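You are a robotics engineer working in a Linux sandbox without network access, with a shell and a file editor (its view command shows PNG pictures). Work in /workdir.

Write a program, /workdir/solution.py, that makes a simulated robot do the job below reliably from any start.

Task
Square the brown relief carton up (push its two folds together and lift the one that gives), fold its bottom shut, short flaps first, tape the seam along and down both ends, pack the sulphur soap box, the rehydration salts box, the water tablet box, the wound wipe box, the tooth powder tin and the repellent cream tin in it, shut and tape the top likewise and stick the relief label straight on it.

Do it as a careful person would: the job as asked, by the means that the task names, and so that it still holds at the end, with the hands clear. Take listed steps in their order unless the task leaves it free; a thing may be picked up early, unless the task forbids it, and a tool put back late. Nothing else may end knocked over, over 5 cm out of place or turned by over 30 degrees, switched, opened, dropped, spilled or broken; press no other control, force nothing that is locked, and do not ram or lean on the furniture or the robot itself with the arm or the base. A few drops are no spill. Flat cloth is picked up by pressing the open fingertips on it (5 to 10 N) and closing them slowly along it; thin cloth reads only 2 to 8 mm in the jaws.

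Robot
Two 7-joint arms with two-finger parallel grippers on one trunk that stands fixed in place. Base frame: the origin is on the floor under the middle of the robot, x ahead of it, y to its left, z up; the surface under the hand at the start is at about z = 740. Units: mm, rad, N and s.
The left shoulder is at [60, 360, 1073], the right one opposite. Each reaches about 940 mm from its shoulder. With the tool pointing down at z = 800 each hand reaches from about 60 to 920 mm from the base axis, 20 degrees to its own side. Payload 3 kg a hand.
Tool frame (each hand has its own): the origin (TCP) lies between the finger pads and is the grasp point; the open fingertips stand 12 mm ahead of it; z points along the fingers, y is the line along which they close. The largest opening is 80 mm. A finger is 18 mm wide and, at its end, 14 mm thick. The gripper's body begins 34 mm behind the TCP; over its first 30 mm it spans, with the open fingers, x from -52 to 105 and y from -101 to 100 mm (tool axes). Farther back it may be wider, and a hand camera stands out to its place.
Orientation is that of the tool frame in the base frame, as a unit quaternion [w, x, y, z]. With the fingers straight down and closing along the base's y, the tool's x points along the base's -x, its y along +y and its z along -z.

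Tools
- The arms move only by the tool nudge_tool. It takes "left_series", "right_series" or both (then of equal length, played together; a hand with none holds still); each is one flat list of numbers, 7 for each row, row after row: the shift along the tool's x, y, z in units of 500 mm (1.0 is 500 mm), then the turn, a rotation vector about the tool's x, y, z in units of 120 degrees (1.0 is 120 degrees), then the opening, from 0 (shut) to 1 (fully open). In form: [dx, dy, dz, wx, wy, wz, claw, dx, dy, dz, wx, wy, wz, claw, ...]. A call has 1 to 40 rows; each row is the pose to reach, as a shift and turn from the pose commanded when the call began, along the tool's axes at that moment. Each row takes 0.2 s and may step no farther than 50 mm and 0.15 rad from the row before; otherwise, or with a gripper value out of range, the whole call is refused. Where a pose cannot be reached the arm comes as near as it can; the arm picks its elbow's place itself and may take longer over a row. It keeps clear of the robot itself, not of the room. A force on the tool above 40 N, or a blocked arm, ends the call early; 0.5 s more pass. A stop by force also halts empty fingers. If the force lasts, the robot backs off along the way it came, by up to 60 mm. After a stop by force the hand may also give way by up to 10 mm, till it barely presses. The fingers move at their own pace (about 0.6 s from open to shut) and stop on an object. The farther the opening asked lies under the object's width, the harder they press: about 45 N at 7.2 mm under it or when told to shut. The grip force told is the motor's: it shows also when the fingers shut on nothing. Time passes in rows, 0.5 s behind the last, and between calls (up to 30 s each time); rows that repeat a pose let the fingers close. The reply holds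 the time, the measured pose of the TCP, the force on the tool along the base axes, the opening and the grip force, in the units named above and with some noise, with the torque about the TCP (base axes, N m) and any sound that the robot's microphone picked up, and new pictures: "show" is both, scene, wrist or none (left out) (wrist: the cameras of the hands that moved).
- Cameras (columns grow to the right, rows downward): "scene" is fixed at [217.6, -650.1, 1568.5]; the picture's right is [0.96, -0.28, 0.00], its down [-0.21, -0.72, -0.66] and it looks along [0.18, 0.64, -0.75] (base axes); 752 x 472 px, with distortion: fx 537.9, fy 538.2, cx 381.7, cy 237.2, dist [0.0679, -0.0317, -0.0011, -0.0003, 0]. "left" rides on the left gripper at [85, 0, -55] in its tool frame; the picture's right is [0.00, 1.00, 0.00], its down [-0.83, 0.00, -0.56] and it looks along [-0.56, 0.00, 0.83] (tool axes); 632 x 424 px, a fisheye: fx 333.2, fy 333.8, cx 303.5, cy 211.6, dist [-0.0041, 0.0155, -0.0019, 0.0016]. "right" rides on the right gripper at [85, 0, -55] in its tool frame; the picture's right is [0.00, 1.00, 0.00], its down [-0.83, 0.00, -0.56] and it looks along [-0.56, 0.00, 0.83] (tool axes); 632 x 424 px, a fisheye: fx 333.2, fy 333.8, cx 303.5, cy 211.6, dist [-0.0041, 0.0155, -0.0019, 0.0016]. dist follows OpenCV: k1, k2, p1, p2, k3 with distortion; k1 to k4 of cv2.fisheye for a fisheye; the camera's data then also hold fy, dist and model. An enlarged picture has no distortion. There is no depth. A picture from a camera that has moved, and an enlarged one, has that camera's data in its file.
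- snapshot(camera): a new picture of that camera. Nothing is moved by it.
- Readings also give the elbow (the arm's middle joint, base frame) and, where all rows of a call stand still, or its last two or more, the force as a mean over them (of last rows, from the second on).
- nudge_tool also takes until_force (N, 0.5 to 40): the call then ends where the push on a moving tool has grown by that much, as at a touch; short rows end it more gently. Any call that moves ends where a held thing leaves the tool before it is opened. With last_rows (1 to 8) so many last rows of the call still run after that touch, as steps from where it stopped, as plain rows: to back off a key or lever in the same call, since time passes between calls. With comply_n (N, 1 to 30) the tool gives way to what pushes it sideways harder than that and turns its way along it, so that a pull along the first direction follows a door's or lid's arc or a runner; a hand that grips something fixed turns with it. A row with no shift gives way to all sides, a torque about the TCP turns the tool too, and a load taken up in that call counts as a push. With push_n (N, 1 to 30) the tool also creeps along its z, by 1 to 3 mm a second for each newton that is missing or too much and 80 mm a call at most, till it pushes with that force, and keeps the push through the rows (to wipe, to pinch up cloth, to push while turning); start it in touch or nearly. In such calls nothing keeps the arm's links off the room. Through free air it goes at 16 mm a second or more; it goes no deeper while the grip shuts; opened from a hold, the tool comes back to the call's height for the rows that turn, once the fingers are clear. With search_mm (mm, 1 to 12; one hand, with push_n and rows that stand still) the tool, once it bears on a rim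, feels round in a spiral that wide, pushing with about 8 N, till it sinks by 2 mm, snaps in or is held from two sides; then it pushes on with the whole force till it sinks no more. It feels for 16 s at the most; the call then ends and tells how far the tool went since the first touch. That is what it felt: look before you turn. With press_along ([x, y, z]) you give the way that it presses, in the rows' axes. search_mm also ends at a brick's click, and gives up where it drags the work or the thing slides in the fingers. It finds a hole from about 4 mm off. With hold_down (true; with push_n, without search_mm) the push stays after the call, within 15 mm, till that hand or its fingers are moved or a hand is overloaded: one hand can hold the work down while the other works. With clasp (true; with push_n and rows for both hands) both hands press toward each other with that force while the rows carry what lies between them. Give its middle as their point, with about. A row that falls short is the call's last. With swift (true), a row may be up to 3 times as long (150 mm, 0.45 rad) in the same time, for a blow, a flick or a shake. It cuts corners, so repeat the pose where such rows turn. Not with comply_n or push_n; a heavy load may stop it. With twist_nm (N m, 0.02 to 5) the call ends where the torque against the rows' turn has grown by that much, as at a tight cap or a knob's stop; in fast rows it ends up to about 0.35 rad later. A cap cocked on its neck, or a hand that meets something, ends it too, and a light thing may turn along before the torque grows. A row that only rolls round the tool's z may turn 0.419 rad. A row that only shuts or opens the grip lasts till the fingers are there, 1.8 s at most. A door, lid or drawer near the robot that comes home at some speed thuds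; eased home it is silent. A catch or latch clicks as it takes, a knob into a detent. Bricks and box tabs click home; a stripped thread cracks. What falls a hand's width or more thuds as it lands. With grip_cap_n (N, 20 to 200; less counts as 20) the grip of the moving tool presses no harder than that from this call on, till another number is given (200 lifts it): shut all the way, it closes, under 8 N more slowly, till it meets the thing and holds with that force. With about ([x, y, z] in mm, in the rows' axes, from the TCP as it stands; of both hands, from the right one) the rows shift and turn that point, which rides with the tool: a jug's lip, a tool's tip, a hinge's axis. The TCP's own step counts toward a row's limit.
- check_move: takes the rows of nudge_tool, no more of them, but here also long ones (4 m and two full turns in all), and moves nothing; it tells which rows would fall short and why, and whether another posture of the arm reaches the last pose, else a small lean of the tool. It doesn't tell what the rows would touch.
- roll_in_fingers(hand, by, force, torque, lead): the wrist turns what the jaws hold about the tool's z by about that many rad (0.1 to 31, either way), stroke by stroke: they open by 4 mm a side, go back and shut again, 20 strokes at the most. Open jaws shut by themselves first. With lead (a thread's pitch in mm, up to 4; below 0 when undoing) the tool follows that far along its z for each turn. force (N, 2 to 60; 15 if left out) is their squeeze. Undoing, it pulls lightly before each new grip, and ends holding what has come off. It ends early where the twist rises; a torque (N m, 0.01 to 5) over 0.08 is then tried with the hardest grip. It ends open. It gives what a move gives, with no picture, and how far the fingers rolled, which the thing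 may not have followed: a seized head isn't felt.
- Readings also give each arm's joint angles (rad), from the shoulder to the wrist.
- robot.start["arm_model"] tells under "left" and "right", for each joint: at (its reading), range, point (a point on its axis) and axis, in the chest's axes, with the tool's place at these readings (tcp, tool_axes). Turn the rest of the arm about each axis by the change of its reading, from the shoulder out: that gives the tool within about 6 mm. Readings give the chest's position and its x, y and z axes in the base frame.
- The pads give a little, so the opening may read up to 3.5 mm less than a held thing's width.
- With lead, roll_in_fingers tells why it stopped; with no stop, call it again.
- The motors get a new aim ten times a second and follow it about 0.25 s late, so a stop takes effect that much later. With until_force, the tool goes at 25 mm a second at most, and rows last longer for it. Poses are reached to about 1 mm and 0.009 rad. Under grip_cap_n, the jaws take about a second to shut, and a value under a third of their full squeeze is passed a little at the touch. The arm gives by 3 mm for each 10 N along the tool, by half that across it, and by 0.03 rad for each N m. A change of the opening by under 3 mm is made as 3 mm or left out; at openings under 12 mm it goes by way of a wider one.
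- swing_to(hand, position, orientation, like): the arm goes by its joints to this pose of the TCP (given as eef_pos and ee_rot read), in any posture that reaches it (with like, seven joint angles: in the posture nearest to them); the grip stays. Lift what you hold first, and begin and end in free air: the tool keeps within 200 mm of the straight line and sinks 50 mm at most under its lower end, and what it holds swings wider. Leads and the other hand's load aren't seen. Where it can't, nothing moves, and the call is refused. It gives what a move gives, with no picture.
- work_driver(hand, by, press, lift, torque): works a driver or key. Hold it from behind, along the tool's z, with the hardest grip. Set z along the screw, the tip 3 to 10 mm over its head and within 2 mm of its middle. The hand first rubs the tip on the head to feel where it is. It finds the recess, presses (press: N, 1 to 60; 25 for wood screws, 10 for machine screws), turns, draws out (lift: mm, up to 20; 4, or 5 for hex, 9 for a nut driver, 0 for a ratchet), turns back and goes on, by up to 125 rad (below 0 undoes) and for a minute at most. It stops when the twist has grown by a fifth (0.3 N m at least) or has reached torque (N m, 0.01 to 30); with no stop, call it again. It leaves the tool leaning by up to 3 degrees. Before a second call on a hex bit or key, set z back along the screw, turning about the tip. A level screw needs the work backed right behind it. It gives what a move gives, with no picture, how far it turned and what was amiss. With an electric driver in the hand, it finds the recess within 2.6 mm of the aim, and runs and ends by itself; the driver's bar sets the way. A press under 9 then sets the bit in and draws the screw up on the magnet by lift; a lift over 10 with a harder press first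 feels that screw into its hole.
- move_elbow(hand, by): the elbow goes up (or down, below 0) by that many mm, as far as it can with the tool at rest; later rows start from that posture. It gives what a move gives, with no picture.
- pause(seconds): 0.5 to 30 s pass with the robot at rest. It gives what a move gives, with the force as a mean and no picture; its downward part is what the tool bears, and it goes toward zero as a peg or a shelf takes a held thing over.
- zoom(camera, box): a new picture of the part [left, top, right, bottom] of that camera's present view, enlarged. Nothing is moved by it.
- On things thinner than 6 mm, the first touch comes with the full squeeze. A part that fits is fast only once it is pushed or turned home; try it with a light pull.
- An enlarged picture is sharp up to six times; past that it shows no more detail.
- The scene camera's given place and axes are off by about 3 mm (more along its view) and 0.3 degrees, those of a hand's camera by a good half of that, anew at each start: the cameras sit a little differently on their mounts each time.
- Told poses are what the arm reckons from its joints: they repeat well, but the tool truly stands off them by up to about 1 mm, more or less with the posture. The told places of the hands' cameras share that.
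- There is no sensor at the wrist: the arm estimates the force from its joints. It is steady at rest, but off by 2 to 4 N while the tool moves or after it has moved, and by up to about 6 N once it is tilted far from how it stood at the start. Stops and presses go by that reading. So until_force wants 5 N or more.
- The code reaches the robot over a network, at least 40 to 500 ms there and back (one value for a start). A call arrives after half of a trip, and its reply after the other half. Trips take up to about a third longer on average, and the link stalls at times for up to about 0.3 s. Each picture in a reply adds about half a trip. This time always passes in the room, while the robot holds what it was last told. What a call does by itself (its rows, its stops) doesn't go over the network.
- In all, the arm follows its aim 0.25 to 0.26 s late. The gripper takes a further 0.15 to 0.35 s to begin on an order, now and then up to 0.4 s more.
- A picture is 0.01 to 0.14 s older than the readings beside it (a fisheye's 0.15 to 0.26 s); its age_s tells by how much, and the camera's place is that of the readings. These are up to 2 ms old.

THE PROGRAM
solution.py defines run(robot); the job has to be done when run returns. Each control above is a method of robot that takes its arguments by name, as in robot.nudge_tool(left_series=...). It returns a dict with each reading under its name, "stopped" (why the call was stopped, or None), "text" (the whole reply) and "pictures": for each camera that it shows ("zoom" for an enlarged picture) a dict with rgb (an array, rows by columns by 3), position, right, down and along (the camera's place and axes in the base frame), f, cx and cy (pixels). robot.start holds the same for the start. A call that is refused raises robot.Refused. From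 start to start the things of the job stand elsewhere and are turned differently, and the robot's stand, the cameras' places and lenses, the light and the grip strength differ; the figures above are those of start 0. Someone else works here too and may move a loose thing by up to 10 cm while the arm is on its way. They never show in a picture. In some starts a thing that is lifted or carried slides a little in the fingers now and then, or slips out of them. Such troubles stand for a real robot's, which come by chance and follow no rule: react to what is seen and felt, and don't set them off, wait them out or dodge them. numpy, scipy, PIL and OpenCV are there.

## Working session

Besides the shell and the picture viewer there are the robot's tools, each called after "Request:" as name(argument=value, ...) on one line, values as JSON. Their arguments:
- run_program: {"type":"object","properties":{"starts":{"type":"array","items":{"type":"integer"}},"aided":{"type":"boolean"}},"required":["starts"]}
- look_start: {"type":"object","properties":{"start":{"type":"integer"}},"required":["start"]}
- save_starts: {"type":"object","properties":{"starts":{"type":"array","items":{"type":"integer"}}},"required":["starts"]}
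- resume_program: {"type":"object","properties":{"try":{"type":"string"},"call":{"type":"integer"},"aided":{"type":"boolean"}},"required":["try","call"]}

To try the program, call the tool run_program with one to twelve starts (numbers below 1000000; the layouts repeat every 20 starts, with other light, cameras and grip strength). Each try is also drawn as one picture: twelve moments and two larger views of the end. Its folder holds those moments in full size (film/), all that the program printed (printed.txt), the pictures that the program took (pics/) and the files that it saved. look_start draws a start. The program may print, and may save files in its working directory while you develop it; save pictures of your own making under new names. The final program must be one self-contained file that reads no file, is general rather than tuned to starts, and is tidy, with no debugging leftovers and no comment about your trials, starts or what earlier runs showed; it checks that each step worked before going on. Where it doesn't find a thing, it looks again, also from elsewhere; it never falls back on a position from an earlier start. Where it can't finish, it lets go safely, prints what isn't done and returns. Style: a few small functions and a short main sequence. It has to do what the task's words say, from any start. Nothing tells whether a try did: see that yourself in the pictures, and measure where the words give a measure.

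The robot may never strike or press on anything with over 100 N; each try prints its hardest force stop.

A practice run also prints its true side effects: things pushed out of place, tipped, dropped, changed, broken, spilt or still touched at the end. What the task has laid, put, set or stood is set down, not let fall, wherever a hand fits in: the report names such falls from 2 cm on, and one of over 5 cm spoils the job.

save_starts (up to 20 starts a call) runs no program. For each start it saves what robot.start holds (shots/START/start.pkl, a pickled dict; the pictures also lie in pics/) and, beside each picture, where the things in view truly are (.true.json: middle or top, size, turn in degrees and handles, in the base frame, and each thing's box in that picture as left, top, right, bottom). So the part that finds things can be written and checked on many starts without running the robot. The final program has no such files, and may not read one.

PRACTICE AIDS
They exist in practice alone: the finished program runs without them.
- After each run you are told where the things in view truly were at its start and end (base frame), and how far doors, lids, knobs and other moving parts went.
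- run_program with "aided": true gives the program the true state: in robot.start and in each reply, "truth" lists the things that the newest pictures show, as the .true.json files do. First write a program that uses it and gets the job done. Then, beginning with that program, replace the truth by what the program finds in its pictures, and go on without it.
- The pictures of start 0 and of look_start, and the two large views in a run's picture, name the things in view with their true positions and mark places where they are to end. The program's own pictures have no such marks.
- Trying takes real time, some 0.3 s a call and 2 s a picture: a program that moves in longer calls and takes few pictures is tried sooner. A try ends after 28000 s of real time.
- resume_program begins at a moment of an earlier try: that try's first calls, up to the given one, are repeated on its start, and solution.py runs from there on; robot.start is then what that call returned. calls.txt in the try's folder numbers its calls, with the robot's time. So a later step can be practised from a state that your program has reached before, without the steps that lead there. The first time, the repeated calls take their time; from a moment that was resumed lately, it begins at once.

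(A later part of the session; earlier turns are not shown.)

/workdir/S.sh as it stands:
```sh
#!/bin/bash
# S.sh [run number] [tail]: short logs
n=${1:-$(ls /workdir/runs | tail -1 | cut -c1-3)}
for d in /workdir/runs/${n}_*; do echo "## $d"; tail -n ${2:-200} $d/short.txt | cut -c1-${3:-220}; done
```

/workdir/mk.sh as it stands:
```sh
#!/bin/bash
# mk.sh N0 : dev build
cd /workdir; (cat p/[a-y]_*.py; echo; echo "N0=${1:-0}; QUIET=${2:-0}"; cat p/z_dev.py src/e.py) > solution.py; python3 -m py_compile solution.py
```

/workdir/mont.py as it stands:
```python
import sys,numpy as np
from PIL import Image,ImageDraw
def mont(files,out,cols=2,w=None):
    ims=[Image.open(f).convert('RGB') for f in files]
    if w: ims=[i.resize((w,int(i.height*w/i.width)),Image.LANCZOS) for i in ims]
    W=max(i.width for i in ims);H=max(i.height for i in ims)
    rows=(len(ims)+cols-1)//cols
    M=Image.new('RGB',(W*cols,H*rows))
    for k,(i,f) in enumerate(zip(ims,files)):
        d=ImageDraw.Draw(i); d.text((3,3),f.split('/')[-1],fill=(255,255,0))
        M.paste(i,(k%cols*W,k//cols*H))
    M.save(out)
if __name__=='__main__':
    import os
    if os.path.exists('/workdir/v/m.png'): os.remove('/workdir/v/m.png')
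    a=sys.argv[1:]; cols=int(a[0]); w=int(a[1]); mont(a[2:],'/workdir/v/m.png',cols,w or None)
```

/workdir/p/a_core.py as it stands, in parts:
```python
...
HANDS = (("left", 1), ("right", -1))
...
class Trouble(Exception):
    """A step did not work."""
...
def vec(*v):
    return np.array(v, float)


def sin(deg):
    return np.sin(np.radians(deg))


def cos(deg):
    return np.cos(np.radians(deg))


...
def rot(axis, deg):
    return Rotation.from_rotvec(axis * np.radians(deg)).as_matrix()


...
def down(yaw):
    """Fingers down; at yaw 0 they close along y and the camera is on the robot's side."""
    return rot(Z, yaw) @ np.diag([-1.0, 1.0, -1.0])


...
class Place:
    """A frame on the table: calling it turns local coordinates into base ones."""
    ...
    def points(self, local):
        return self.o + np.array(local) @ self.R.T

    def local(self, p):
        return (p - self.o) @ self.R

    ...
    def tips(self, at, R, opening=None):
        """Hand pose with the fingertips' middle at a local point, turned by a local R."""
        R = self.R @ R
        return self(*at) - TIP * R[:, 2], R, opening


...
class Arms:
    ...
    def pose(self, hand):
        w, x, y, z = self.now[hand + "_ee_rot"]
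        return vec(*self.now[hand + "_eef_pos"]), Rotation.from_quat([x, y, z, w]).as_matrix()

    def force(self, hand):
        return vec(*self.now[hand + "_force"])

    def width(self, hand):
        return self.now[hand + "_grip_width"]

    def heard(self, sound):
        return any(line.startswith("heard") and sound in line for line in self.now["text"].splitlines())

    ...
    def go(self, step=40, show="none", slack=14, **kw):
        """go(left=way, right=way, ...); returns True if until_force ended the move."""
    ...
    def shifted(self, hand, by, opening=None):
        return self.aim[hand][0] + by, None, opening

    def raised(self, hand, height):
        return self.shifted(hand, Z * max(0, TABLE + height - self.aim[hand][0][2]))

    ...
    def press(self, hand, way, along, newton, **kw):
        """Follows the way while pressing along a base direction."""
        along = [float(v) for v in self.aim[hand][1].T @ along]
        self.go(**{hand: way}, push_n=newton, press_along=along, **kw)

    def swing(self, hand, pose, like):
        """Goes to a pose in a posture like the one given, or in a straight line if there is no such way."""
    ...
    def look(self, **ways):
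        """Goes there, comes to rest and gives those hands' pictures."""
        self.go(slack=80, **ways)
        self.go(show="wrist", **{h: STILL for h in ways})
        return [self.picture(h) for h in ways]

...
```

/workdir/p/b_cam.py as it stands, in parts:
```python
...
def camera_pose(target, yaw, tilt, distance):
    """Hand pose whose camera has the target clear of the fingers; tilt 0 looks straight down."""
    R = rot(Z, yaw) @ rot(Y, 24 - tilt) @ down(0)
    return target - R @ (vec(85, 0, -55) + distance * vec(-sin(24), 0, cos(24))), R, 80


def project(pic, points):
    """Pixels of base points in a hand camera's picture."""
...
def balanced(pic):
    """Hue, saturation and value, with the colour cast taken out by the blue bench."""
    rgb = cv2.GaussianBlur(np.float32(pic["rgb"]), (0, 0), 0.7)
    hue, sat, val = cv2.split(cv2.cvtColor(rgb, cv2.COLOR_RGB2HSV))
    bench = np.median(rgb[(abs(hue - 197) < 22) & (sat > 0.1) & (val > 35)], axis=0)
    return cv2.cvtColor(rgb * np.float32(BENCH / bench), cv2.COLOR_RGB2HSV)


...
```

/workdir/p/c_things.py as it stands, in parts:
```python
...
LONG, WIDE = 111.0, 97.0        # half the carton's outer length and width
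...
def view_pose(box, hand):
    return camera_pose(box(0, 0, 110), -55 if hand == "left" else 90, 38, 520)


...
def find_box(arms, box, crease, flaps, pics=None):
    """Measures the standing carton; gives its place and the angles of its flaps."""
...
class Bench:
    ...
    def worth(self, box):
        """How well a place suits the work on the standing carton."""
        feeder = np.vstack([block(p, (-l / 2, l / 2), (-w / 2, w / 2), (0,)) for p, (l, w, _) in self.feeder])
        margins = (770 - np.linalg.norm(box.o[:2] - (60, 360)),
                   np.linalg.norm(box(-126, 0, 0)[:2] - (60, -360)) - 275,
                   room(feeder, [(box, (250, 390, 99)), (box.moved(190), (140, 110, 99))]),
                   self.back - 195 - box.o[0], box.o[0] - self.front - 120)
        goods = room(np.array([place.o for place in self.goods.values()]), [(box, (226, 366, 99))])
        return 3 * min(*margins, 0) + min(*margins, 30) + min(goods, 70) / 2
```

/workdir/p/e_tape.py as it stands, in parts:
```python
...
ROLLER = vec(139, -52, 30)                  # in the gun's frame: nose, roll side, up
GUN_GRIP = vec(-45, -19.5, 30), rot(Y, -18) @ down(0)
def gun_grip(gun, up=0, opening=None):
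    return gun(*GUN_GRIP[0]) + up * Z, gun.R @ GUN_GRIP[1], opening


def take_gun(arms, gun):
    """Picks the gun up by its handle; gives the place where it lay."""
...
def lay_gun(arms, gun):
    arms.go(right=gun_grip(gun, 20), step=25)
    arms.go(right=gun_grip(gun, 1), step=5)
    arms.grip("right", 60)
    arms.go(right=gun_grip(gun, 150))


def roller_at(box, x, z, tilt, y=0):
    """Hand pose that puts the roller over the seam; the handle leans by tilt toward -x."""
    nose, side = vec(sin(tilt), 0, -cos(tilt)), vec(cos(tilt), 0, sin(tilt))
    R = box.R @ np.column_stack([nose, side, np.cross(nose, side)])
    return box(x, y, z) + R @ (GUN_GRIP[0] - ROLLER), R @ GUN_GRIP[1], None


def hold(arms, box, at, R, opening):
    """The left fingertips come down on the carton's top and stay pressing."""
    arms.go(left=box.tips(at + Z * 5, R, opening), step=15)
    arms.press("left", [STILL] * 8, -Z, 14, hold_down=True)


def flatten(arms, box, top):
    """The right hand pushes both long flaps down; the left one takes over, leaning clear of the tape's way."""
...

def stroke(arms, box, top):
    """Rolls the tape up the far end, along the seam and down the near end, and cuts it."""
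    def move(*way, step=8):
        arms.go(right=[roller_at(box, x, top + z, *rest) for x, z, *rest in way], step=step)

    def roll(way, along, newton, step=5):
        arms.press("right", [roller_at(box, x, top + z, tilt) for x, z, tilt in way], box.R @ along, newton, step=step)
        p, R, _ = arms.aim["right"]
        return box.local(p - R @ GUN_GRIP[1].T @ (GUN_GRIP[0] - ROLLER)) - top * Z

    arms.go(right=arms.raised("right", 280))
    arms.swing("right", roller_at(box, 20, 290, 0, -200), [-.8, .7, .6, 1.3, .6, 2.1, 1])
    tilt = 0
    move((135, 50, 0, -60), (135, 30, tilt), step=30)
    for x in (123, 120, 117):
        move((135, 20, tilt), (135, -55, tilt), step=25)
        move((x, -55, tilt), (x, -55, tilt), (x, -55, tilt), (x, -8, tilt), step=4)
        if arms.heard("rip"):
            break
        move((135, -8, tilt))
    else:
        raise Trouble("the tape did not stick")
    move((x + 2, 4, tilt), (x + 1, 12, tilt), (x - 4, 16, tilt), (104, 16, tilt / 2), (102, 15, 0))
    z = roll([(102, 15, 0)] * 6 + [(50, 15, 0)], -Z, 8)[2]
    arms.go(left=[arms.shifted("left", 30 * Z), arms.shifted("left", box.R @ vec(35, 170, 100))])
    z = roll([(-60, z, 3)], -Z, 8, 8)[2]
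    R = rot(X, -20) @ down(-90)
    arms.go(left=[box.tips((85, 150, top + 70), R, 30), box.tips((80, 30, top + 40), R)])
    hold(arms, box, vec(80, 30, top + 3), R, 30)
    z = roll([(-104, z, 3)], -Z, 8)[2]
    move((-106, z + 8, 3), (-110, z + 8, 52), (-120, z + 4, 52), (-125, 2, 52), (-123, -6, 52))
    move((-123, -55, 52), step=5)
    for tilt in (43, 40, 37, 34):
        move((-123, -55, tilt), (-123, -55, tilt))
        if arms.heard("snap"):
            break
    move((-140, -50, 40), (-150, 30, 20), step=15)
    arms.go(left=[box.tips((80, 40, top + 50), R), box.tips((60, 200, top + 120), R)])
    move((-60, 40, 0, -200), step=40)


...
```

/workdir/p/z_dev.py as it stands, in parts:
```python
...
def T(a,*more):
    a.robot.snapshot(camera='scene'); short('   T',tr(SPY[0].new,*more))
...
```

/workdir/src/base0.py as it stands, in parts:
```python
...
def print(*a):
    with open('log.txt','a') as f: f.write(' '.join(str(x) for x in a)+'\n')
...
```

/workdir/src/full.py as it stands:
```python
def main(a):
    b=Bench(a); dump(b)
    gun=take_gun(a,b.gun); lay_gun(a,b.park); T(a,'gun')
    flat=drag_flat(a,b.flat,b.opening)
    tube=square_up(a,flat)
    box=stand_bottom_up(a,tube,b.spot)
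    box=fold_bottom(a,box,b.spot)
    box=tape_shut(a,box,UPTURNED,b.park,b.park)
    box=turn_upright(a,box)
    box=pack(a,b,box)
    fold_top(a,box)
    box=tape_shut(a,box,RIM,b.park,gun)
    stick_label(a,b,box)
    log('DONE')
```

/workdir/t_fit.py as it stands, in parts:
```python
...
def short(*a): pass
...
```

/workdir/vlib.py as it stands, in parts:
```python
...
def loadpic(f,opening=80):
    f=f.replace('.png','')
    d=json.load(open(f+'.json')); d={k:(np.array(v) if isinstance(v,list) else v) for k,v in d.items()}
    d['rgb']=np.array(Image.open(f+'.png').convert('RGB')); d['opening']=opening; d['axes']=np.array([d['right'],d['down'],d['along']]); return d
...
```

View /workdir/v/m.png

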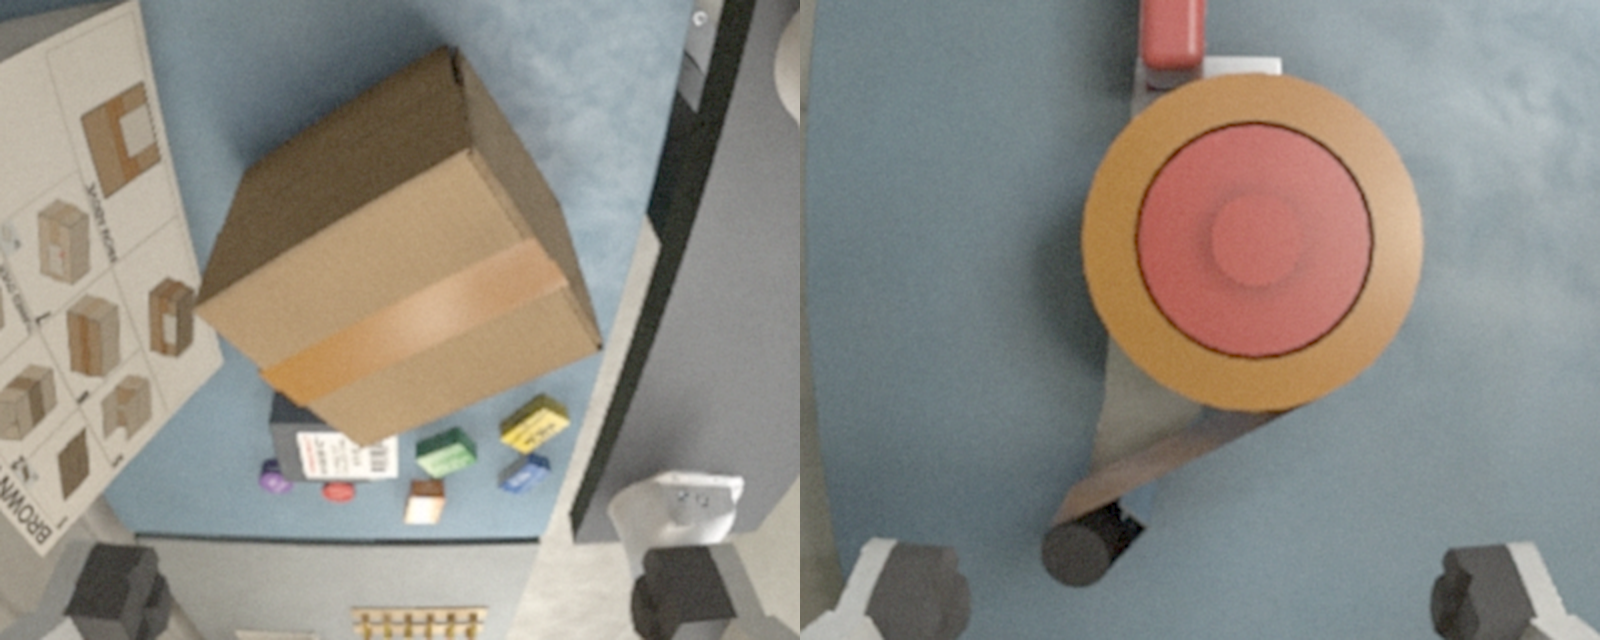

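```bash
cd /workdir && cat > src/e.py <<'E'
def roller(a,box):
    p,R=a.pose('right'); return box.local(p - R @ GUN_GRIP[1].T @ (GUN_GRIP[0] - ROLLER))
def main(a):
    box=Place(453,-197,33.9); top=189.5
    def move(*way, step=8):
        a.go(right=[roller_at(box, x, top + z, *rest) for x, z, *rest in way], step=step)
    def st(*m): short(*m,(roller(a,box)-top*Z).round(1),(a.force('right')@box.R).round(1),a.width('right'))
    move((-126,-6,52),(-126,-6,52)); st('start')
    for k in range(0,6):
        move((-123-k*-2,-6-k*12,52),step=4); st(k)
    move((-135,-66,52)); st('off')
    move((-135,-66,43),(-145,-30,30),(-145,20,0),(-145,20,0),(-145,20,0)); st('upright')
    for y,t,x0,x1 in ((-60,58,-124,-118),(55,62,-121,-121)):
        move((-135,-10,t,y),(-128,-10,t,y)); st('free',t)
        move((x0,-10,t,y),step=3); st('in')
        for k in range(1,5):
            move((x0+(x1-x0)*k/4,-10-k*15,t,y),step=4); st(k)
        move((-135,-70,t,y),(-145,-30,30,y),(-145,20,0,y),(-145,20,0,y)); st('upright')
    move((-60, 40, 0, -200), step=25)
    a.go(right=gun_grip(Place(420,-635,0),200)); lay_gun(a,Place(420,-635,0))
    a.go(left=a.shifted('left',vec(0,100,100)))
    a.look(right=[a.raised('right',350),camera_pose(box(-111,0,160),box.yaw+25,45,300)])
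E
./mk.sh 102 0
```

```text
(no output)
```

Request:
resume_program(try="066_start3", call=102)

```text
start 3: the program ran to its end; ended at 408 s after 32 calls; force stops 0; side effects: none; picture: runs/071_start3/film.png
truly, at the start (base frame, mm): brown relief carton middle [403.0, -85.0, 742.0], turned -90.0 degrees; sulphur soap box middle [290.0, 134.0, 754.0], turned 53.0 degrees; brown relief carton inside top [363.0, -85.0, 838.0], turned -90.0 degrees; rehydration salts box middle [424.0, 316.0, 756.0], turned 82.0 degrees; water tablet box middle [286.0, 251.0, 752.0], turned -121.0 degrees; wound wipe box middle [397.0, 193.0, 755.0], turned 33.0 degrees; tooth powder tin middle [543.0, 265.0, 757.0], turned -21.0 degrees; repellent cream tin middle [629.0, 251.0, 754.0], turned -128.0 degrees; relief label middle [516.0, 116.0, 815.0], turned -90.0 degrees; carton leaflet middle [757.0, -180.0, 873.0], turned -90.0 degrees; brown relief carton left top flap middle [493.0, -70.0, 749.0], turned to 0.0 degrees (shut 90.0, open 0.0); brown relief carton front top flap middle [497.0, -85.0, 742.0], turned to 0.0 degrees (shut 90.0, open 0.0); brown relief carton back top flap middle [497.0, -275.0, 752.0], turned to 0.0 degrees (shut 90.0, open 0.0); label feeder middle [544.0, 116.0, 777.0], turned -90.0 degrees; brown relief carton left wall middle [403.0, -70.0, 749.0], turned to 2.0 degrees (shut 90.0, open 0.0); brown relief carton back wall middle [403.0, -275.0, 752.0], turned to 178.0 degrees (shut 90.0, open 0.0)
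truly, at the end (base frame, mm): brown relief carton middle [397.0, -112.0, 881.0], turned -146.0 degrees; sulphur soap box middle [290.0, 134.0, 754.0], turned 53.0 degrees; brown relief carton inside top [451.0, -193.0, 921.0], turned -146.0 degrees; rehydration salts box middle [424.0, 316.0, 756.0], turned 82.0 degrees; water tablet box middle [286.0, 251.0, 752.0], turned -121.0 degrees; wound wipe box middle [397.0, 193.0, 755.0], turned 33.0 degrees; tooth powder tin middle [543.0, 265.0, 757.0], turned -21.0 degrees; repellent cream tin middle [629.0, 251.0, 754.0], turned -128.0 degrees; relief label middle [516.0, 116.0, 815.0], turned -90.0 degrees; brown relief carton left bottom flap middle [506.0, -157.0, 923.0], turned to 90.4 degrees (shut 90.0, open 0.0); brown relief carton front bottom flap middle [424.0, -152.0, 927.0], turned to 90.3 degrees (shut 90.0, open 0.0); brown relief carton left wall middle [545.0, -130.0, 881.0], turned to 90.9 degrees (shut 90.0, open 0.0); brown relief carton right bottom flap middle [399.0, -227.0, 923.0], turned to 90.4 degrees (shut 90.0, open 0.0); brown relief carton back bottom flap middle [481.0, -232.0, 927.0], turned to 89.6 degrees (shut 90.0, open 0.0); brown relief carton right wall middle [359.0, -254.0, 881.0], turned to 90.9 degrees (shut 90.0, open 0.0); brown relief carton left top flap middle [545.0, -130.0, 792.0], turned to 0.0 degrees (shut 90.0, open 0.0)
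truly, parts that move: brown relief carton left top flap turns from 90 (shut) to 0 (open) degrees: 0 at the start, 0 to 0 on the way, 0 at the end; brown relief carton front top flap turns from 90 (shut) to 0 (open) degrees: 0 at the start, 0 to 1.5 on the way, 1.5 at the end; brown relief carton back top flap turns from 90 (shut) to 0 (open) degrees: 0 at the start, 0 to 0 on the way, 0 at the end; brown relief carton left wall turns from 90 (shut) to 0 (open) degrees: 2 at the start, 2 to 90.9 on the way, 90.9 at the end; brown relief carton back wall turns from 90 (shut) to 0 (open) degrees: 178 at the start, 89.1 to 178 on the way, 89.1 at the end; brown relief carton left bottom flap turns from 90 (shut) to 0 (open) degrees: 90.5 at the start, 90.4 to 90.5 on the way, 90.4 at the end; brown relief carton front bottom flap turns from 90 (shut) to 0 (open) degrees: 90.3 at the start, 90.3 to 90.3 on the way, 90.3 at the end; brown relief carton back bottom flap turns from 90 (shut) to 0 (open) degrees: 90.2 at the start, 89.6 to 90.2 on the way, 89.6 at the end
```

```bash
cd /workdir && ./S.sh; python3 - <<'E'
from PIL import Image
import glob
f=sorted(glob.glob('runs/071_start3/pics/*right.png'))[-1]
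Image.open(f).crop((150,30,450,270)).resize((750,600),Image.LANCZOS).point(lambda v:min(255,255*(v/255)**.6)).save('v/m.png')
E
```

```text
## /workdir/runs/071_start3
start [-126.3    0.8   -6.3] [ 4.7  0.1 -5.1] 22.1
0 [-123.1    0.6   -5.7] [ 2.2  0.3 -4.3] 22.4
1 [-121.2    1.7  -17.5] [ 2.9 -0.9 -3.6] 22.8
   106 TEXT ['heard: snap, rip']
2 [-119.     1.5  -29.6] [ 3.  -0.1 -3.7] 23.1
   107 TEXT ['heard: rip']
3 [-116.3    1.7  -40.9] [ 3.  -0.4 -3.2] 23.5
4 [-114.5    1.5  -53.1] [ 3.7  1.2 -2.5] 23.8
5 [-112.1    1.4  -65.2] [ 3.5  0.5 -3.2] 24.1
off [-130.1    1.6  -62.7] [ 6.7  0.2 -4.7] 24.1
upright [-140.8    1.5   22.4] [ 6.4 -1.  -4.1] 22.1
free 58 [-127.2  -59.2   -9.1] [ 1.8  0.9 -4.3] 22.1
in [-123.8  -59.1  -10.1] [ 1.5  1.2 -4.2] 22.4
1 [-121.9  -58.6  -24. ] [ 1.9  0.9 -3.7] 23.1
2 [-119.8  -59.3  -39.8] [ 1.5  1.  -3.2] 23.1
3 [-118.1  -59.2  -54.2] [ 0.8  0.8 -4. ] 23.5
4 [-116.5  -59.1  -69.1] [ 0.8  0.2 -3.5] 23.8
   118 TEXT ['heard: snap']
upright [-140.5  -59.2   22.7] [ 5.9 -0.2 -3.7] 22.1
   119 TEXT ["right hand out of reach, approached as far as the arm can: row 29 (row 29: the arm would meet the robot's body; short by 8.0 mm and 0.035 rad)", 'the right upper arm leant on something, up to 9 N']
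free 62 [-131.4   52.   -10.5] [11.5 -4.7 -1.9] 28.9
   120 TEXT ['the right upper arm leant on something, up to 7 N']
in [-124.1   51.8  -10.4] [ 5.3 -2.3 -3.6] 28.6
   121 TEXT ['the right upper arm leant on something, up to 5 N']
1 [-125.2   52.5  -25.5] [ 9.1 -4.7 -0.4] 28.6
   122 TEXT ['the right upper arm leant on something, up to 6 N']
2 [-124.6   52.3  -40.7] [ 8.8 -3.2 -2.5] 28.6
3 [-124.5   51.6  -54.7] [ 7.   0.1 -2.9] 28.2
4 [-124.2   52.7  -69.4] [ 5.4  1.8 -3.2] 27.9
   125 TEXT ['the right upper arm leant on something, up to 11 N']
upright [-144.8   52.6   21.6] [ 6.1 -0.  -5.2] 27.2
> lay_gun @127
```

View /workdir/v/m.png

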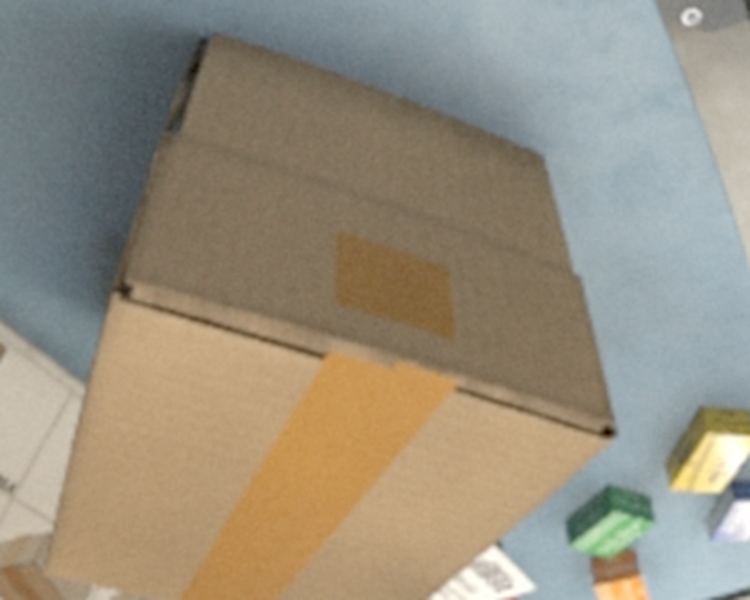

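```bash
cd /workdir && cat > src/e.py <<'E'
def roller(a,box):
    p,R=a.pose('right'); return box.local(p - R @ GUN_GRIP[1].T @ (GUN_GRIP[0] - ROLLER))
def main(a):
    box=Place(453,-197,33.9); top=189.5
    def move(*way, step=8):
        a.go(right=[roller_at(box, x, top + z, *rest) for x, z, *rest in way], step=step)
    def st(*m): short(*m,(roller(a,box)-top*Z).round(1),(a.force('right')@box.R).round(1),a.width('right'))
    st('start'); z=(roller(a,box)-top*Z)[2]; T=60
    move((-104,z+6,3),(-104,z+6,T)); st('turned')
    move((-106,z-1,T),*[(-111-11*sin(t),(z-2)*cos(t),T) for t in (0,30,60,90)],(-110,-56,T),step=12); st('down')
    for t in (54,51,48,45,42,39):
        move((-110,-56,t),(-110,-56,t)); st(t)
        if a.heard('snap'): break
    move((-140,-50,42),(-145,20,0),(-145,20,0),(-145,20,0)); st('upright')
    y=-62
    move((-135,-10,T,y),(-128,-5,T,y)); st('free')
    move((-122,-10,T,y),(-116,-66,T,y),step=12); st('slow creep')
    for t in (51,48,45,42,39):
        move((-116,-66,t,y),(-116,-66,t,y)); st(t)
        if a.heard('snap'): break
    move((-140,-50,42,y),(-145,20,0,y))
    move((-60, 40, 0, -200), step=25)
    a.go(right=gun_grip(Place(420,-635,0),200)); lay_gun(a,Place(420,-635,0))
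    a.go(left=a.shifted('left',vec(0,100,100)))
    a.look(right=[a.raised('right',350),camera_pose(box(-111,0,160),box.yaw+25,45,300)])
E
./mk.sh 101 0
```

```text
(no output)
```

Request:
resume_program(try="066_start3", call=101)

```text
start 3: the program ran to its end; ended at 381 s after 24 calls; force stops 0; side effects: none; picture: runs/072_start3/film.png
truly, at the start (base frame, mm): brown relief carton middle [403.0, -85.0, 742.0], turned -90.0 degrees; sulphur soap box middle [290.0, 134.0, 754.0], turned 53.0 degrees; brown relief carton inside top [363.0, -85.0, 838.0], turned -90.0 degrees; rehydration salts box middle [424.0, 316.0, 756.0], turned 82.0 degrees; water tablet box middle [286.0, 251.0, 752.0], turned -121.0 degrees; wound wipe box middle [397.0, 193.0, 755.0], turned 33.0 degrees; tooth powder tin middle [543.0, 265.0, 757.0], turned -21.0 degrees; repellent cream tin middle [629.0, 251.0, 754.0], turned -128.0 degrees; relief label middle [516.0, 116.0, 815.0], turned -90.0 degrees; carton leaflet middle [757.0, -180.0, 873.0], turned -90.0 degrees; brown relief carton left top flap middle [493.0, -70.0, 749.0], turned to 0.0 degrees (shut 90.0, open 0.0); brown relief carton front top flap middle [497.0, -85.0, 742.0], turned to 0.0 degrees (shut 90.0, open 0.0); brown relief carton back top flap middle [497.0, -275.0, 752.0], turned to 0.0 degrees (shut 90.0, open 0.0); label feeder middle [544.0, 116.0, 777.0], turned -90.0 degrees; brown relief carton left wall middle [403.0, -70.0, 749.0], turned to 2.0 degrees (shut 90.0, open 0.0); brown relief carton back wall middle [403.0, -275.0, 752.0], turned to 178.0 degrees (shut 90.0, open 0.0)
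truly, at the end (base frame, mm): brown relief carton middle [397.0, -113.0, 881.0], turned -144.0 degrees; sulphur soap box middle [290.0, 134.0, 754.0], turned 53.0 degrees; brown relief carton inside top [454.0, -191.0, 921.0], turned -144.0 degrees; rehydration salts box middle [424.0, 316.0, 756.0], turned 82.0 degrees; water tablet box middle [286.0, 251.0, 752.0], turned -121.0 degrees; wound wipe box middle [397.0, 193.0, 755.0], turned 33.0 degrees; tooth powder tin middle [543.0, 265.0, 757.0], turned -21.0 degrees; repellent cream tin middle [629.0, 251.0, 754.0], turned -128.0 degrees; relief label middle [516.0, 116.0, 815.0], turned -90.0 degrees; brown relief carton left bottom flap middle [508.0, -153.0, 923.0], turned to 90.5 degrees (shut 90.0, open 0.0); brown relief carton front bottom flap middle [426.0, -152.0, 927.0], turned to 90.3 degrees (shut 90.0, open 0.0); brown relief carton left wall middle [546.0, -124.0, 881.0], turned to 90.9 degrees (shut 90.0, open 0.0); brown relief carton back bottom flap middle [486.0, -229.0, 927.0], turned to 90.0 degrees (shut 90.0, open 0.0); brown relief carton right bottom flap middle [404.0, -227.0, 923.0], turned to 90.5 degrees (shut 90.0, open 0.0); brown relief carton right wall middle [366.0, -257.0, 881.0], turned to 90.9 degrees (shut 90.0, open 0.0); brown relief carton left top flap middle [546.0, -124.0, 792.0], turned to 0.0 degrees (shut 90.0, open 0.0)
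truly, parts that move: brown relief carton left top flap turns from 90 (shut) to 0 (open) degrees: 0 at the start, 0 to 0 on the way, 0 at the end; brown relief carton front top flap turns from 90 (shut) to 0 (open) degrees: 0 at the start, 0 to 1.7 on the way, 1.7 at the end; brown relief carton back top flap turns from 90 (shut) to 0 (open) degrees: 0 at the start, -0.4 to 1.5 on the way, 1.4 at the end; brown relief carton left wall turns from 90 (shut) to 0 (open) degrees: 2 at the start, 2 to 135 on the way, 90.9 at the end; brown relief carton back wall turns from 90 (shut) to 0 (open) degrees: 178 at the start, 45 to 178 on the way, 89.1 at the end; brown relief carton back bottom flap turns from 90 (shut) to 0 (open) degrees: 0 at the start, 0 to 90.3 on the way, 90 at the end; brown relief carton front bottom flap turns from 90 (shut) to 0 (open) degrees: 0 at the start, -0.1 to 90.3 on the way, 90.3 at the end; brown relief carton left bottom flap turns from 90 (shut) to 0 (open) degrees: 0 at the start, 0 to 148 on the way, 90.5 at the end
```

```bash
cd /workdir && ./S.sh; cat > crop.py <<'E'
import sys,glob
from PIL import Image
def crop(f,box,w):
    im=Image.open(f).convert('RGB').crop(box); return im.resize((w,w*im.height//im.width),Image.LANCZOS).point(lambda v:min(255,255*(v/255)**.65))
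if __name__=='__main__':
    d=sorted(glob.glob('/workdir/runs/*'))[-1] if sys.argv[1]=='-' else glob.glob(f'/workdir/runs/{sys.argv[1]}*')[0]
    f=sorted(glob.glob(d+f'/pics/*{sys.argv[2]}.png'))[int(sys.argv[3])]
    crop(f,tuple(map(int,sys.argv[4:8])),int(sys.argv[8]) if len(sys.argv)>8 else 500).save('/workdir/v/m.png')
E
python3 crop.py - right -1 150 30 450 270
```

```text
## /workdir/runs/072_start3
start [-104.4    1.2   12.9] [6.4 0.8 4.2] 21.8
   102 TEXT ['heard: rip']
turned [-105.5    0.9   15.3] [ 7.3  1.5 -4.8] 21.8
   103 TEXT ['heard: rip']
down [-113.9    1.7  -60.5] [ 0.9 -1.4 -3.6] 23.5
54 [-112.6    0.5  -59.6] [ 2.9 -1.8 -3.8] 23.5
51 [-111.6    0.2  -58.9] [ 3.8 -0.4 -3.7] 23.5
48 [-111.4    1.2  -58.4] [ 4.4 -1.2 -3.7] 23.5
   107 TEXT ['heard: snap']
45 [-112.5    0.2  -58.2] [-0.2  0.4 -0.7] 23.5
upright [-145.3    0.5   18.4] [ 7.4 -0.8 -3.6] 21.8
free [-128.   -61.8   -6.6] [ 5.4 -0.5 -4. ] 21.8
slow creep [-118.8  -60.8  -70.1] [ 1.7  0.2 -2.6] 22.8
51 [-117.7  -61.7  -68.9] [ 3.6  0.2 -4.7] 22.8
48 [-117.4  -60.6  -68.8] [ 3.2  0.7 -4.4] 22.8
45 [-117.9  -61.5  -68.1] [ 0.5  0.5 -2.1] 22.8
42 [-118.6  -60.9  -68.2] [-1.6 -0.  -1.2] 22.8
39 [-119.6  -61.7  -67.9] [-3.8 -0.5 -2.6] 22.8
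> lay_gun @118
```

View /workdir/v/m.png

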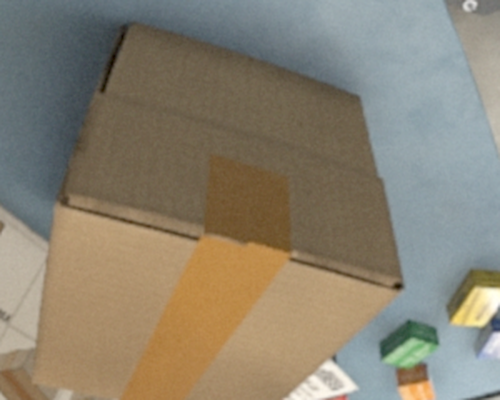

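```bash
cd /workdir && python3 - <<'E'
s=open('p/e_tape.py').read()
old=s[s.index('def stroke'):]
new='''def stroke(arms, box, top):
    """Rolls the tape up the far end, along the seam and down the near end, and cuts it.

    On the ends the gun gives in the fingers, so the roller is led ever deeper to keep it pressing."""
    def move(*way, step=12):
        arms.go(right=[roller_at(box, x, top + z, *rest) for x, z, *rest in way], step=step)

    def roll(z, *xs):
        arms.press("right", [roller_at(box, x, top + z, 3) for x in xs], -Z, 8, step=8)
        return z + (arms.aim["right"][0] - roller_at(box, xs[-1], top + z, 3)[0])[2]

    arms.go(right=arms.raised("right", 280))
    arms.swing("right", roller_at(box, 20, 290, 0, -200), [-.8, .7, .6, 1.3, .6, 2.1, 1])
    move((135, 50, 0, -60), (135, 30, 0), (135, -55, 0), step=30)
    move((124, -55, 0), (119, -55, 0), (112, -4, 0), (111, 8, 0), (106, 13, 0), (102, 14, 3), step=6)
    z = roll(14, *[102] * 6, 50)
    arms.go(left=[arms.shifted("left", 30 * Z), arms.shifted("left", box.R @ vec(35, 170, 100))])
    z = roll(z, -60)
    R = rot(X, -20) @ down(-90)
    arms.go(left=[box.tips((85, 150, top + 70), R, 30), box.tips((80, 30, top + 40), R)])
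    hold(arms, box, vec(80, 30, top + 3), R, 30)
    z = roll(z, -104)
    move((-104, z + 6, 3), (-104, z + 6, 62))
    move((-106, z - 1, 62), *[(-111 - 11 * sin(t), (z - 2) * cos(t), 62) for t in (0, 30, 60, 90)], (-108, -52, 62))
    for tilt in (50, 46, 43, 40, 37):
        move((-108, -52, tilt), (-108, -52, tilt))
        if arms.heard("snap"):
            break
    move((-140, -48, 42), (-150, 30, 20), step=15)
    arms.go(left=[box.tips((80, 40, top + 50), R), box.tips((60, 200, top + 120), R)])
    move((-60, 40, 0, -200), step=40)


def tape_seen(pics, box, top):
    """The share of the far end, the seam and the near end on which the tape's stronger colour shows."""
    def taped(pic, points):
        saturation = [cv2.remap(balanced(pic), *np.float32(project(pic, box.points(points + y * Y))).T[..., None],
                                cv2.INTER_LINEAR)[:, 0, 1] for y in (-45, -10, 10, 45)]
        return np.minimum(*saturation[1:3]) > np.maximum(*saturation[::3]) + 0.06

    tail = [vec(0, 0, top - z) for z in range(10, 40, 3)]
    seam = np.array([(x, 0, top) for x in range(-100, 101, 5)])
    return (taped(pics[0], tail + LONG * X).mean(), (taped(pics[0], seam) | taped(pics[1], seam)).mean(),
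            taped(pics[1], tail - LONG * X).mean())


def tape_shut(arms, box, crease, gun, gun_to):
    """Tapes the seam and lays the gun down; gives the carton's place."""
    flatten(arms, box, crease + 3)
    pics = arms.look(right=camera_pose(box(0, 0, crease), 130, 0, 340)) + arms.look(right=view_pose(box, "right"))
    box, _ = find_box(arms, box, crease, (90, 90, 90, 90), pics)
    take_gun(arms, gun)
    stroke(arms, box, crease + 3)
    arms.go(right=gun_grip(gun_to, 200))
    lay_gun(arms, gun_to)
    pics = arms.look(**{h: [arms.raised(h, 350), camera_pose(box(s * 90, 0, crease - 30), box.yaw - 50 - s * 88, 42, 400)]
                        for h, s in HANDS})
    box, flaps = find_box(arms, box, crease, (90, 90, 90, 90), pics)
    short('  tape',tape_seen(pics, box, crease + 3))
    if min(tape_seen(pics, box, crease + 3)) < 0.8:
        raise Trouble("the tape does not lie as it should")
    return box

'''
s=s.replace(old,new)
open('p/e_tape.py','w').write(s)
s=open('p/c_things.py').read()
s=s.replace("np.linalg.norm(box(-126, 0, 0)[:2] - (60, -360)) - 275","np.linalg.norm(box(-355, 0, 0)[:2] - (60, -360)) - 125")
open('p/c_things.py','w').write(s)
E
cat > t_fit.py <<'E'
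from vlib import *
def short(*a): pass
def withsq(p,sh,pcal):
    sq=pcal['axes']@np.cross(-Z,vec(*sh,0)/2/490)
    return dict(p,axes=Rotation.from_rotvec(sq).as_matrix().T@p['axes'])
d='runs/066_start3/pics/'
L=withsq(loadpic('runs/067_start3/pics/149_left'),(1,10),loadpic(d+'008_left'))
for f,b in (('runs/067_start3/pics/145_right',Place(451,-196,33)),(sorted(glob.glob('runs/072_start3/pics/*right.png'))[-1],Place(454,-191,36))):
    R=withsq(loadpic(f),(6,4),loadpic(d+'008_right'))
    print(tape_seen([L,R],b,189.5))
    for pic,pts in ((R,np.array([(-111,0,165.)])),(L,np.array([(111,0,165.)])),(L,np.array([(0,0,189.)])),(R,np.array([(0,0,189.)]))):
        print([cv2.remap(balanced(pic), *np.float32(project(pic, b.points(pts + y * Y))).T[..., None],cv2.INTER_LINEAR)[0, 0].round(2).tolist() for y in (-45,0)])
E
python3 t_fit.py; cp src/full.py src/e.py; ./mk.sh 0 0
```

```text
(np.float64(1.0), np.float64(1.0), np.float64(0.0))
[[33.41999816894531, 0.4099999964237213, 63.2400016784668], [35.7400016784668, 0.4300000071525574, 61.22999954223633]]
[[32.959999084472656, 0.550000011920929, 59.68000030517578], [27.25, 0.6499999761581421, 66.63999938964844]]
[[32.15999984741211, 0.46000000834465027, 103.7699966430664], [29.3700008392334, 0.6899999976158142, 123.79000091552734]]
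[[31.079999923706055, 0.5, 114.66999816894531], [30.299999237060547, 0.75, 126.45999908447266]]
(np.float64(1.0), np.float64(1.0), np.float64(1.0))
[[35.11000061035156, 0.4000000059604645, 58.77000045776367], [30.299999237060547, 0.6899999976158142, 56.33000183105469]]
[[32.45000076293945, 0.550000011920929, 58.560001373291016], [27.5, 0.6499999761581421, 65.81999969482422]]
[[32.95000076293945, 0.46000000834465027, 102.55999755859375], [29.459999084472656, 0.6800000071525574, 124.61000061035156]]
[[30.469999313354492, 0.49000000953674316, 105.76000213623047], [29.860000610351562, 0.7300000190734863, 116.44000244140625]]
```

Request:
run_program(starts=[3], aided=true)

```text
start 3: the program ran to its end; ended at 336 s after 108 calls; force stops 0; side effects: none; picture: runs/073_start3/film.png
truly, at the start (base frame, mm): brown relief carton middle [403.0, -85.0, 742.0], turned -90.0 degrees; sulphur soap box middle [290.0, 134.0, 754.0], turned 53.0 degrees; brown relief carton inside top [363.0, -85.0, 838.0], turned -90.0 degrees; rehydration salts box middle [424.0, 316.0, 756.0], turned 82.0 degrees; water tablet box middle [286.0, 251.0, 752.0], turned -121.0 degrees; wound wipe box middle [397.0, 193.0, 755.0], turned 33.0 degrees; tooth powder tin middle [543.0, 265.0, 757.0], turned -21.0 degrees; repellent cream tin middle [629.0, 251.0, 754.0], turned -128.0 degrees; relief label middle [516.0, 116.0, 815.0], turned -90.0 degrees; carton leaflet middle [757.0, -180.0, 873.0], turned -90.0 degrees; brown relief carton left top flap middle [493.0, -70.0, 749.0], turned to 0.0 degrees (shut 90.0, open 0.0); brown relief carton front top flap middle [497.0, -85.0, 742.0], turned to 0.0 degrees (shut 90.0, open 0.0); brown relief carton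 back top flap middle [497.0, -275.0, 752.0], turned to 0.0 degrees (shut 90.0, open 0.0); label feeder middle [544.0, 116.0, 777.0], turned -90.0 degrees; brown relief carton left wall middle [403.0, -70.0, 749.0], turned to 2.0 degrees (shut 90.0, open 0.0); brown relief carton back wall middle [403.0, -275.0, 752.0], turned to 178.0 degrees (shut 90.0, open 0.0)
truly, at the end (base frame, mm): brown relief carton middle [417.0, -136.0, 881.0], turned -147.0 degrees; sulphur soap box middle [290.0, 134.0, 754.0], turned 53.0 degrees; brown relief carton inside top [470.0, -217.0, 921.0], turned -147.0 degrees; rehydration salts box middle [424.0, 316.0, 756.0], turned 82.0 degrees; water tablet box middle [286.0, 251.0, 752.0], turned -121.0 degrees; wound wipe box middle [397.0, 193.0, 755.0], turned 33.0 degrees; tooth powder tin middle [543.0, 265.0, 757.0], turned -21.0 degrees; repellent cream tin middle [629.0, 251.0, 754.0], turned -128.0 degrees; relief label middle [516.0, 116.0, 815.0], turned -90.0 degrees; brown relief carton left bottom flap middle [526.0, -182.0, 923.0], turned to 90.2 degrees (shut 90.0, open 0.0); brown relief carton right bottom flap middle [418.0, -250.0, 923.0], turned to 90.2 degrees (shut 90.0, open 0.0); brown relief carton left wall middle [565.0, -155.0, 881.0], turned to 91.2 degrees (shut 90.0, open 0.0); brown relief carton right wall middle [378.0, -277.0, 881.0], turned to 91.2 degrees (shut 90.0, open 0.0); brown relief carton front bottom flap middle [443.0, -176.0, 927.0], turned to 90.3 degrees (shut 90.0, open 0.0); brown relief carton back bottom flap middle [500.0, -256.0, 927.0], turned to 90.2 degrees (shut 90.0, open 0.0); brown relief carton back wall middle [526.0, -296.0, 881.0], turned to 88.8 degrees (shut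 90.0, open 0.0)
truly, parts that move: brown relief carton left top flap turns from 90 (shut) to 0 (open) degrees: 0 at the start, 0 to 0 on the way, 0 at the end; brown relief carton front top flap turns from 90 (shut) to 0 (open) degrees: 0 at the start, 0 to 1.7 on the way, 1.7 at the end; brown relief carton back top flap turns from 90 (shut) to 0 (open) degrees: 0 at the start, 0 to 0.1 on the way, 0.1 at the end; brown relief carton left wall turns from 90 (shut) to 0 (open) degrees: 2 at the start, 2 to 135 on the way, 91.2 at the end; brown relief carton back wall turns from 90 (shut) to 0 (open) degrees: 178 at the start, 45 to 178 on the way, 88.8 at the end; brown relief carton back bottom flap turns from 90 (shut) to 0 (open) degrees: 0 at the start, 0 to 90.2 on the way, 90.2 at the end; brown relief carton right bottom flap turns from 90 (shut) to 0 (open) degrees: -0 at the start, -0 to 145.8 on the way, 90.2 at the end; brown relief carton right wall turns from 90 (shut) to 0 (open) degrees: 2 at the start, 2 to 91.7 on the way, 91.2 at the end
```

```bash
cd /workdir && ./S.sh - >/dev/null 2>&1; ./S.sh 073 16; tail -n 30 runs/073*/log.txt | cut -c1-130;  python3 mont.py 2 632 $(ls runs/073*/pics/*t.png | tail -2)
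```

```text
## /workdir/runs/073_start3
  fit@75 carton (474,-219,33.3) [-1, 93, 96, 99, 97] 0.85 | C[418,-137,881] y-147 t90 I[471,-218,921] fbf 90 kbf 88 kw 89 lbf 90 rbf 90 rw 91
> take_gun @75
  fit@77 gun (419,-636,-0.6)  0.95 | 
  fit@79 gun (418,-635,0.7)  0.88 | [418,-636,769] y0 t0
> stroke @82
   86 TEXT ['heard: rip, rip, rip']
   87 TEXT ['heard: rip']
   89 TEXT ['heard: rip, rip']
   93 TEXT ['heard: rip']
   94 TEXT ['heard: rip, rip']
   95 TEXT ['heard: rip']
   97 TEXT ['heard: snap']
> lay_gun @101
  fit@107 carton (472,-218,33.8) [-1, 94, 93, 101, 97] 0.98 | C[417,-136,881] y-147 t90 I[470,-217,921] fbf 90 kbf 90 kw 89 lbf 90 lw 91 rbf 90 rw 91
  tape (np.float64(0.5), np.float64(1.0), np.float64(1.0))
TROUBLE 107 the tape does not lie as it should ['tape_shut:838']
   87 TEXT ['heard: rip']
88[294] l[341,-91,1037] F[-1,-3,3] q[0.9,-0.1,0.2,2.4,-0.7,0.5,1.3] 
89[297] r[441,-239,1129] F[4,5,4] w22.1 q[-0.7,-0.1,0.5,2.2,0.9,2.0,0.7] 
   89 TEXT ['heard: rip, rip']
90[300] l[522,-145,979] F[0,0,2] q[0.9,0.4,-0.1,1.9,0.2,0.5,-0.3] 
91[301] l[522,-146,947] F[-1,-2,1] q[0.9,0.4,-0.1,1.9,0.2,0.4,-0.3] 
92[303] l[523,-146,943] F[-2,-3,14] q[0.9,0.4,-0.1,1.9,0.2,0.4,-0.3] 
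93[305] r[404,-263,1129] F[6,4,4] w22.1 q[-0.7,-0.2,0.4,2.3,0.9,2.0,0.6] 
   93 TEXT ['heard: rip']
94[309] r[261,-356,1065] F[7,2,-3] w21.8 q[-0.8,-0.3,0.1,2.7,0.6,2.1,-0.7] 
   94 TEXT ['heard: rip, rip']
95[311] r[256,-360,994] F[1,2,-3] w23.1 q[-0.7,-0.1,0.1,2.8,0.6,1.9,-0.8] 
   95 TEXT ['heard: rip']
96[313] r[279,-344,1021] F[4,3,-5] w23.1 q[-0.7,-0.2,0.1,2.7,0.7,1.9,-0.5] 
97[314] r[288,-339,1030] F[2,1,-6] w23.1 q[-0.7,-0.2,0.2,2.7,0.7,1.9,-0.4] 
   97 TEXT ['heard: snap']
98[317] r[320,-318,1144] F[4,4,-6] w22.1 q[-0.7,-0.4,0.2,2.5,0.8,2.2,0.2] 
99[319] l[412,-14,1054] F[1,-2,1] q[0.9,-0.2,-0.1,2.5,0.1,0.5,-0.2] 
100[321] r[559,-401,1151] F[6,4,-4] w21.8 q[-0.7,0.4,0.3,1.5,0.7,2.2,0.8] 
101[324] r[372,-653,969] F[-1,-1,-4] w22.1 q[-0.7,-0.3,-0.0,2.7,0.4,0.5,-1.1] 
> lay_gun @101
102[326] r[369,-654,788] F[0,-1,-4] w22.1 q[-0.7,0.3,0.1,2.6,1.4,0.2,-2.1] 
103[328] r[370,-654,771] F[0,-1,-2] w22.1 q[-0.7,0.4,0.1,2.5,1.6,0.2,-2.2] 
104[330] r[370,-654,770] F[-1,-1,-1] q[-0.7,0.4,0.1,2.5,1.5,0.2,-2.2] 
105[331] r[371,-654,919] F[-1,-1,-1] q[-0.7,-0.1,-0.1,2.7,0.6,0.4,-1.3] 
106[335] l[591,-4,1163] F[-1,0,-1] q[0.8,0.2,-0.3,1.6,0.4,1.3,-1.4] r[342,-429,1168] F[1,1,1] q[-0.4,-0.9,-0.0,2.6,0.3,1.5,-1.7] 
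107[336] l[591,-4,1162] F[0,-2,0] q[0.8,0.2,-0.3,1.6,0.4,1.3,-1.4] r[342,-429,1168] F[1,1,0] q[-0.4,-0.9,-0.0,2.6,0.3,1.5,-1.7] 
  fit@107 carton (472,-218,33.8) [-1, 94, 93, 101, 97] 0.98 | C[417,-136,881] y-147 t90 I[470,-217,921] fbf 90 kbf 90 kw 89 lbf 90
  tape (np.float64(0.5), np.float64(1.0), np.float64(1.0))
TROUBLE 107 the tape does not lie as it should ['tape_shut:838']
```

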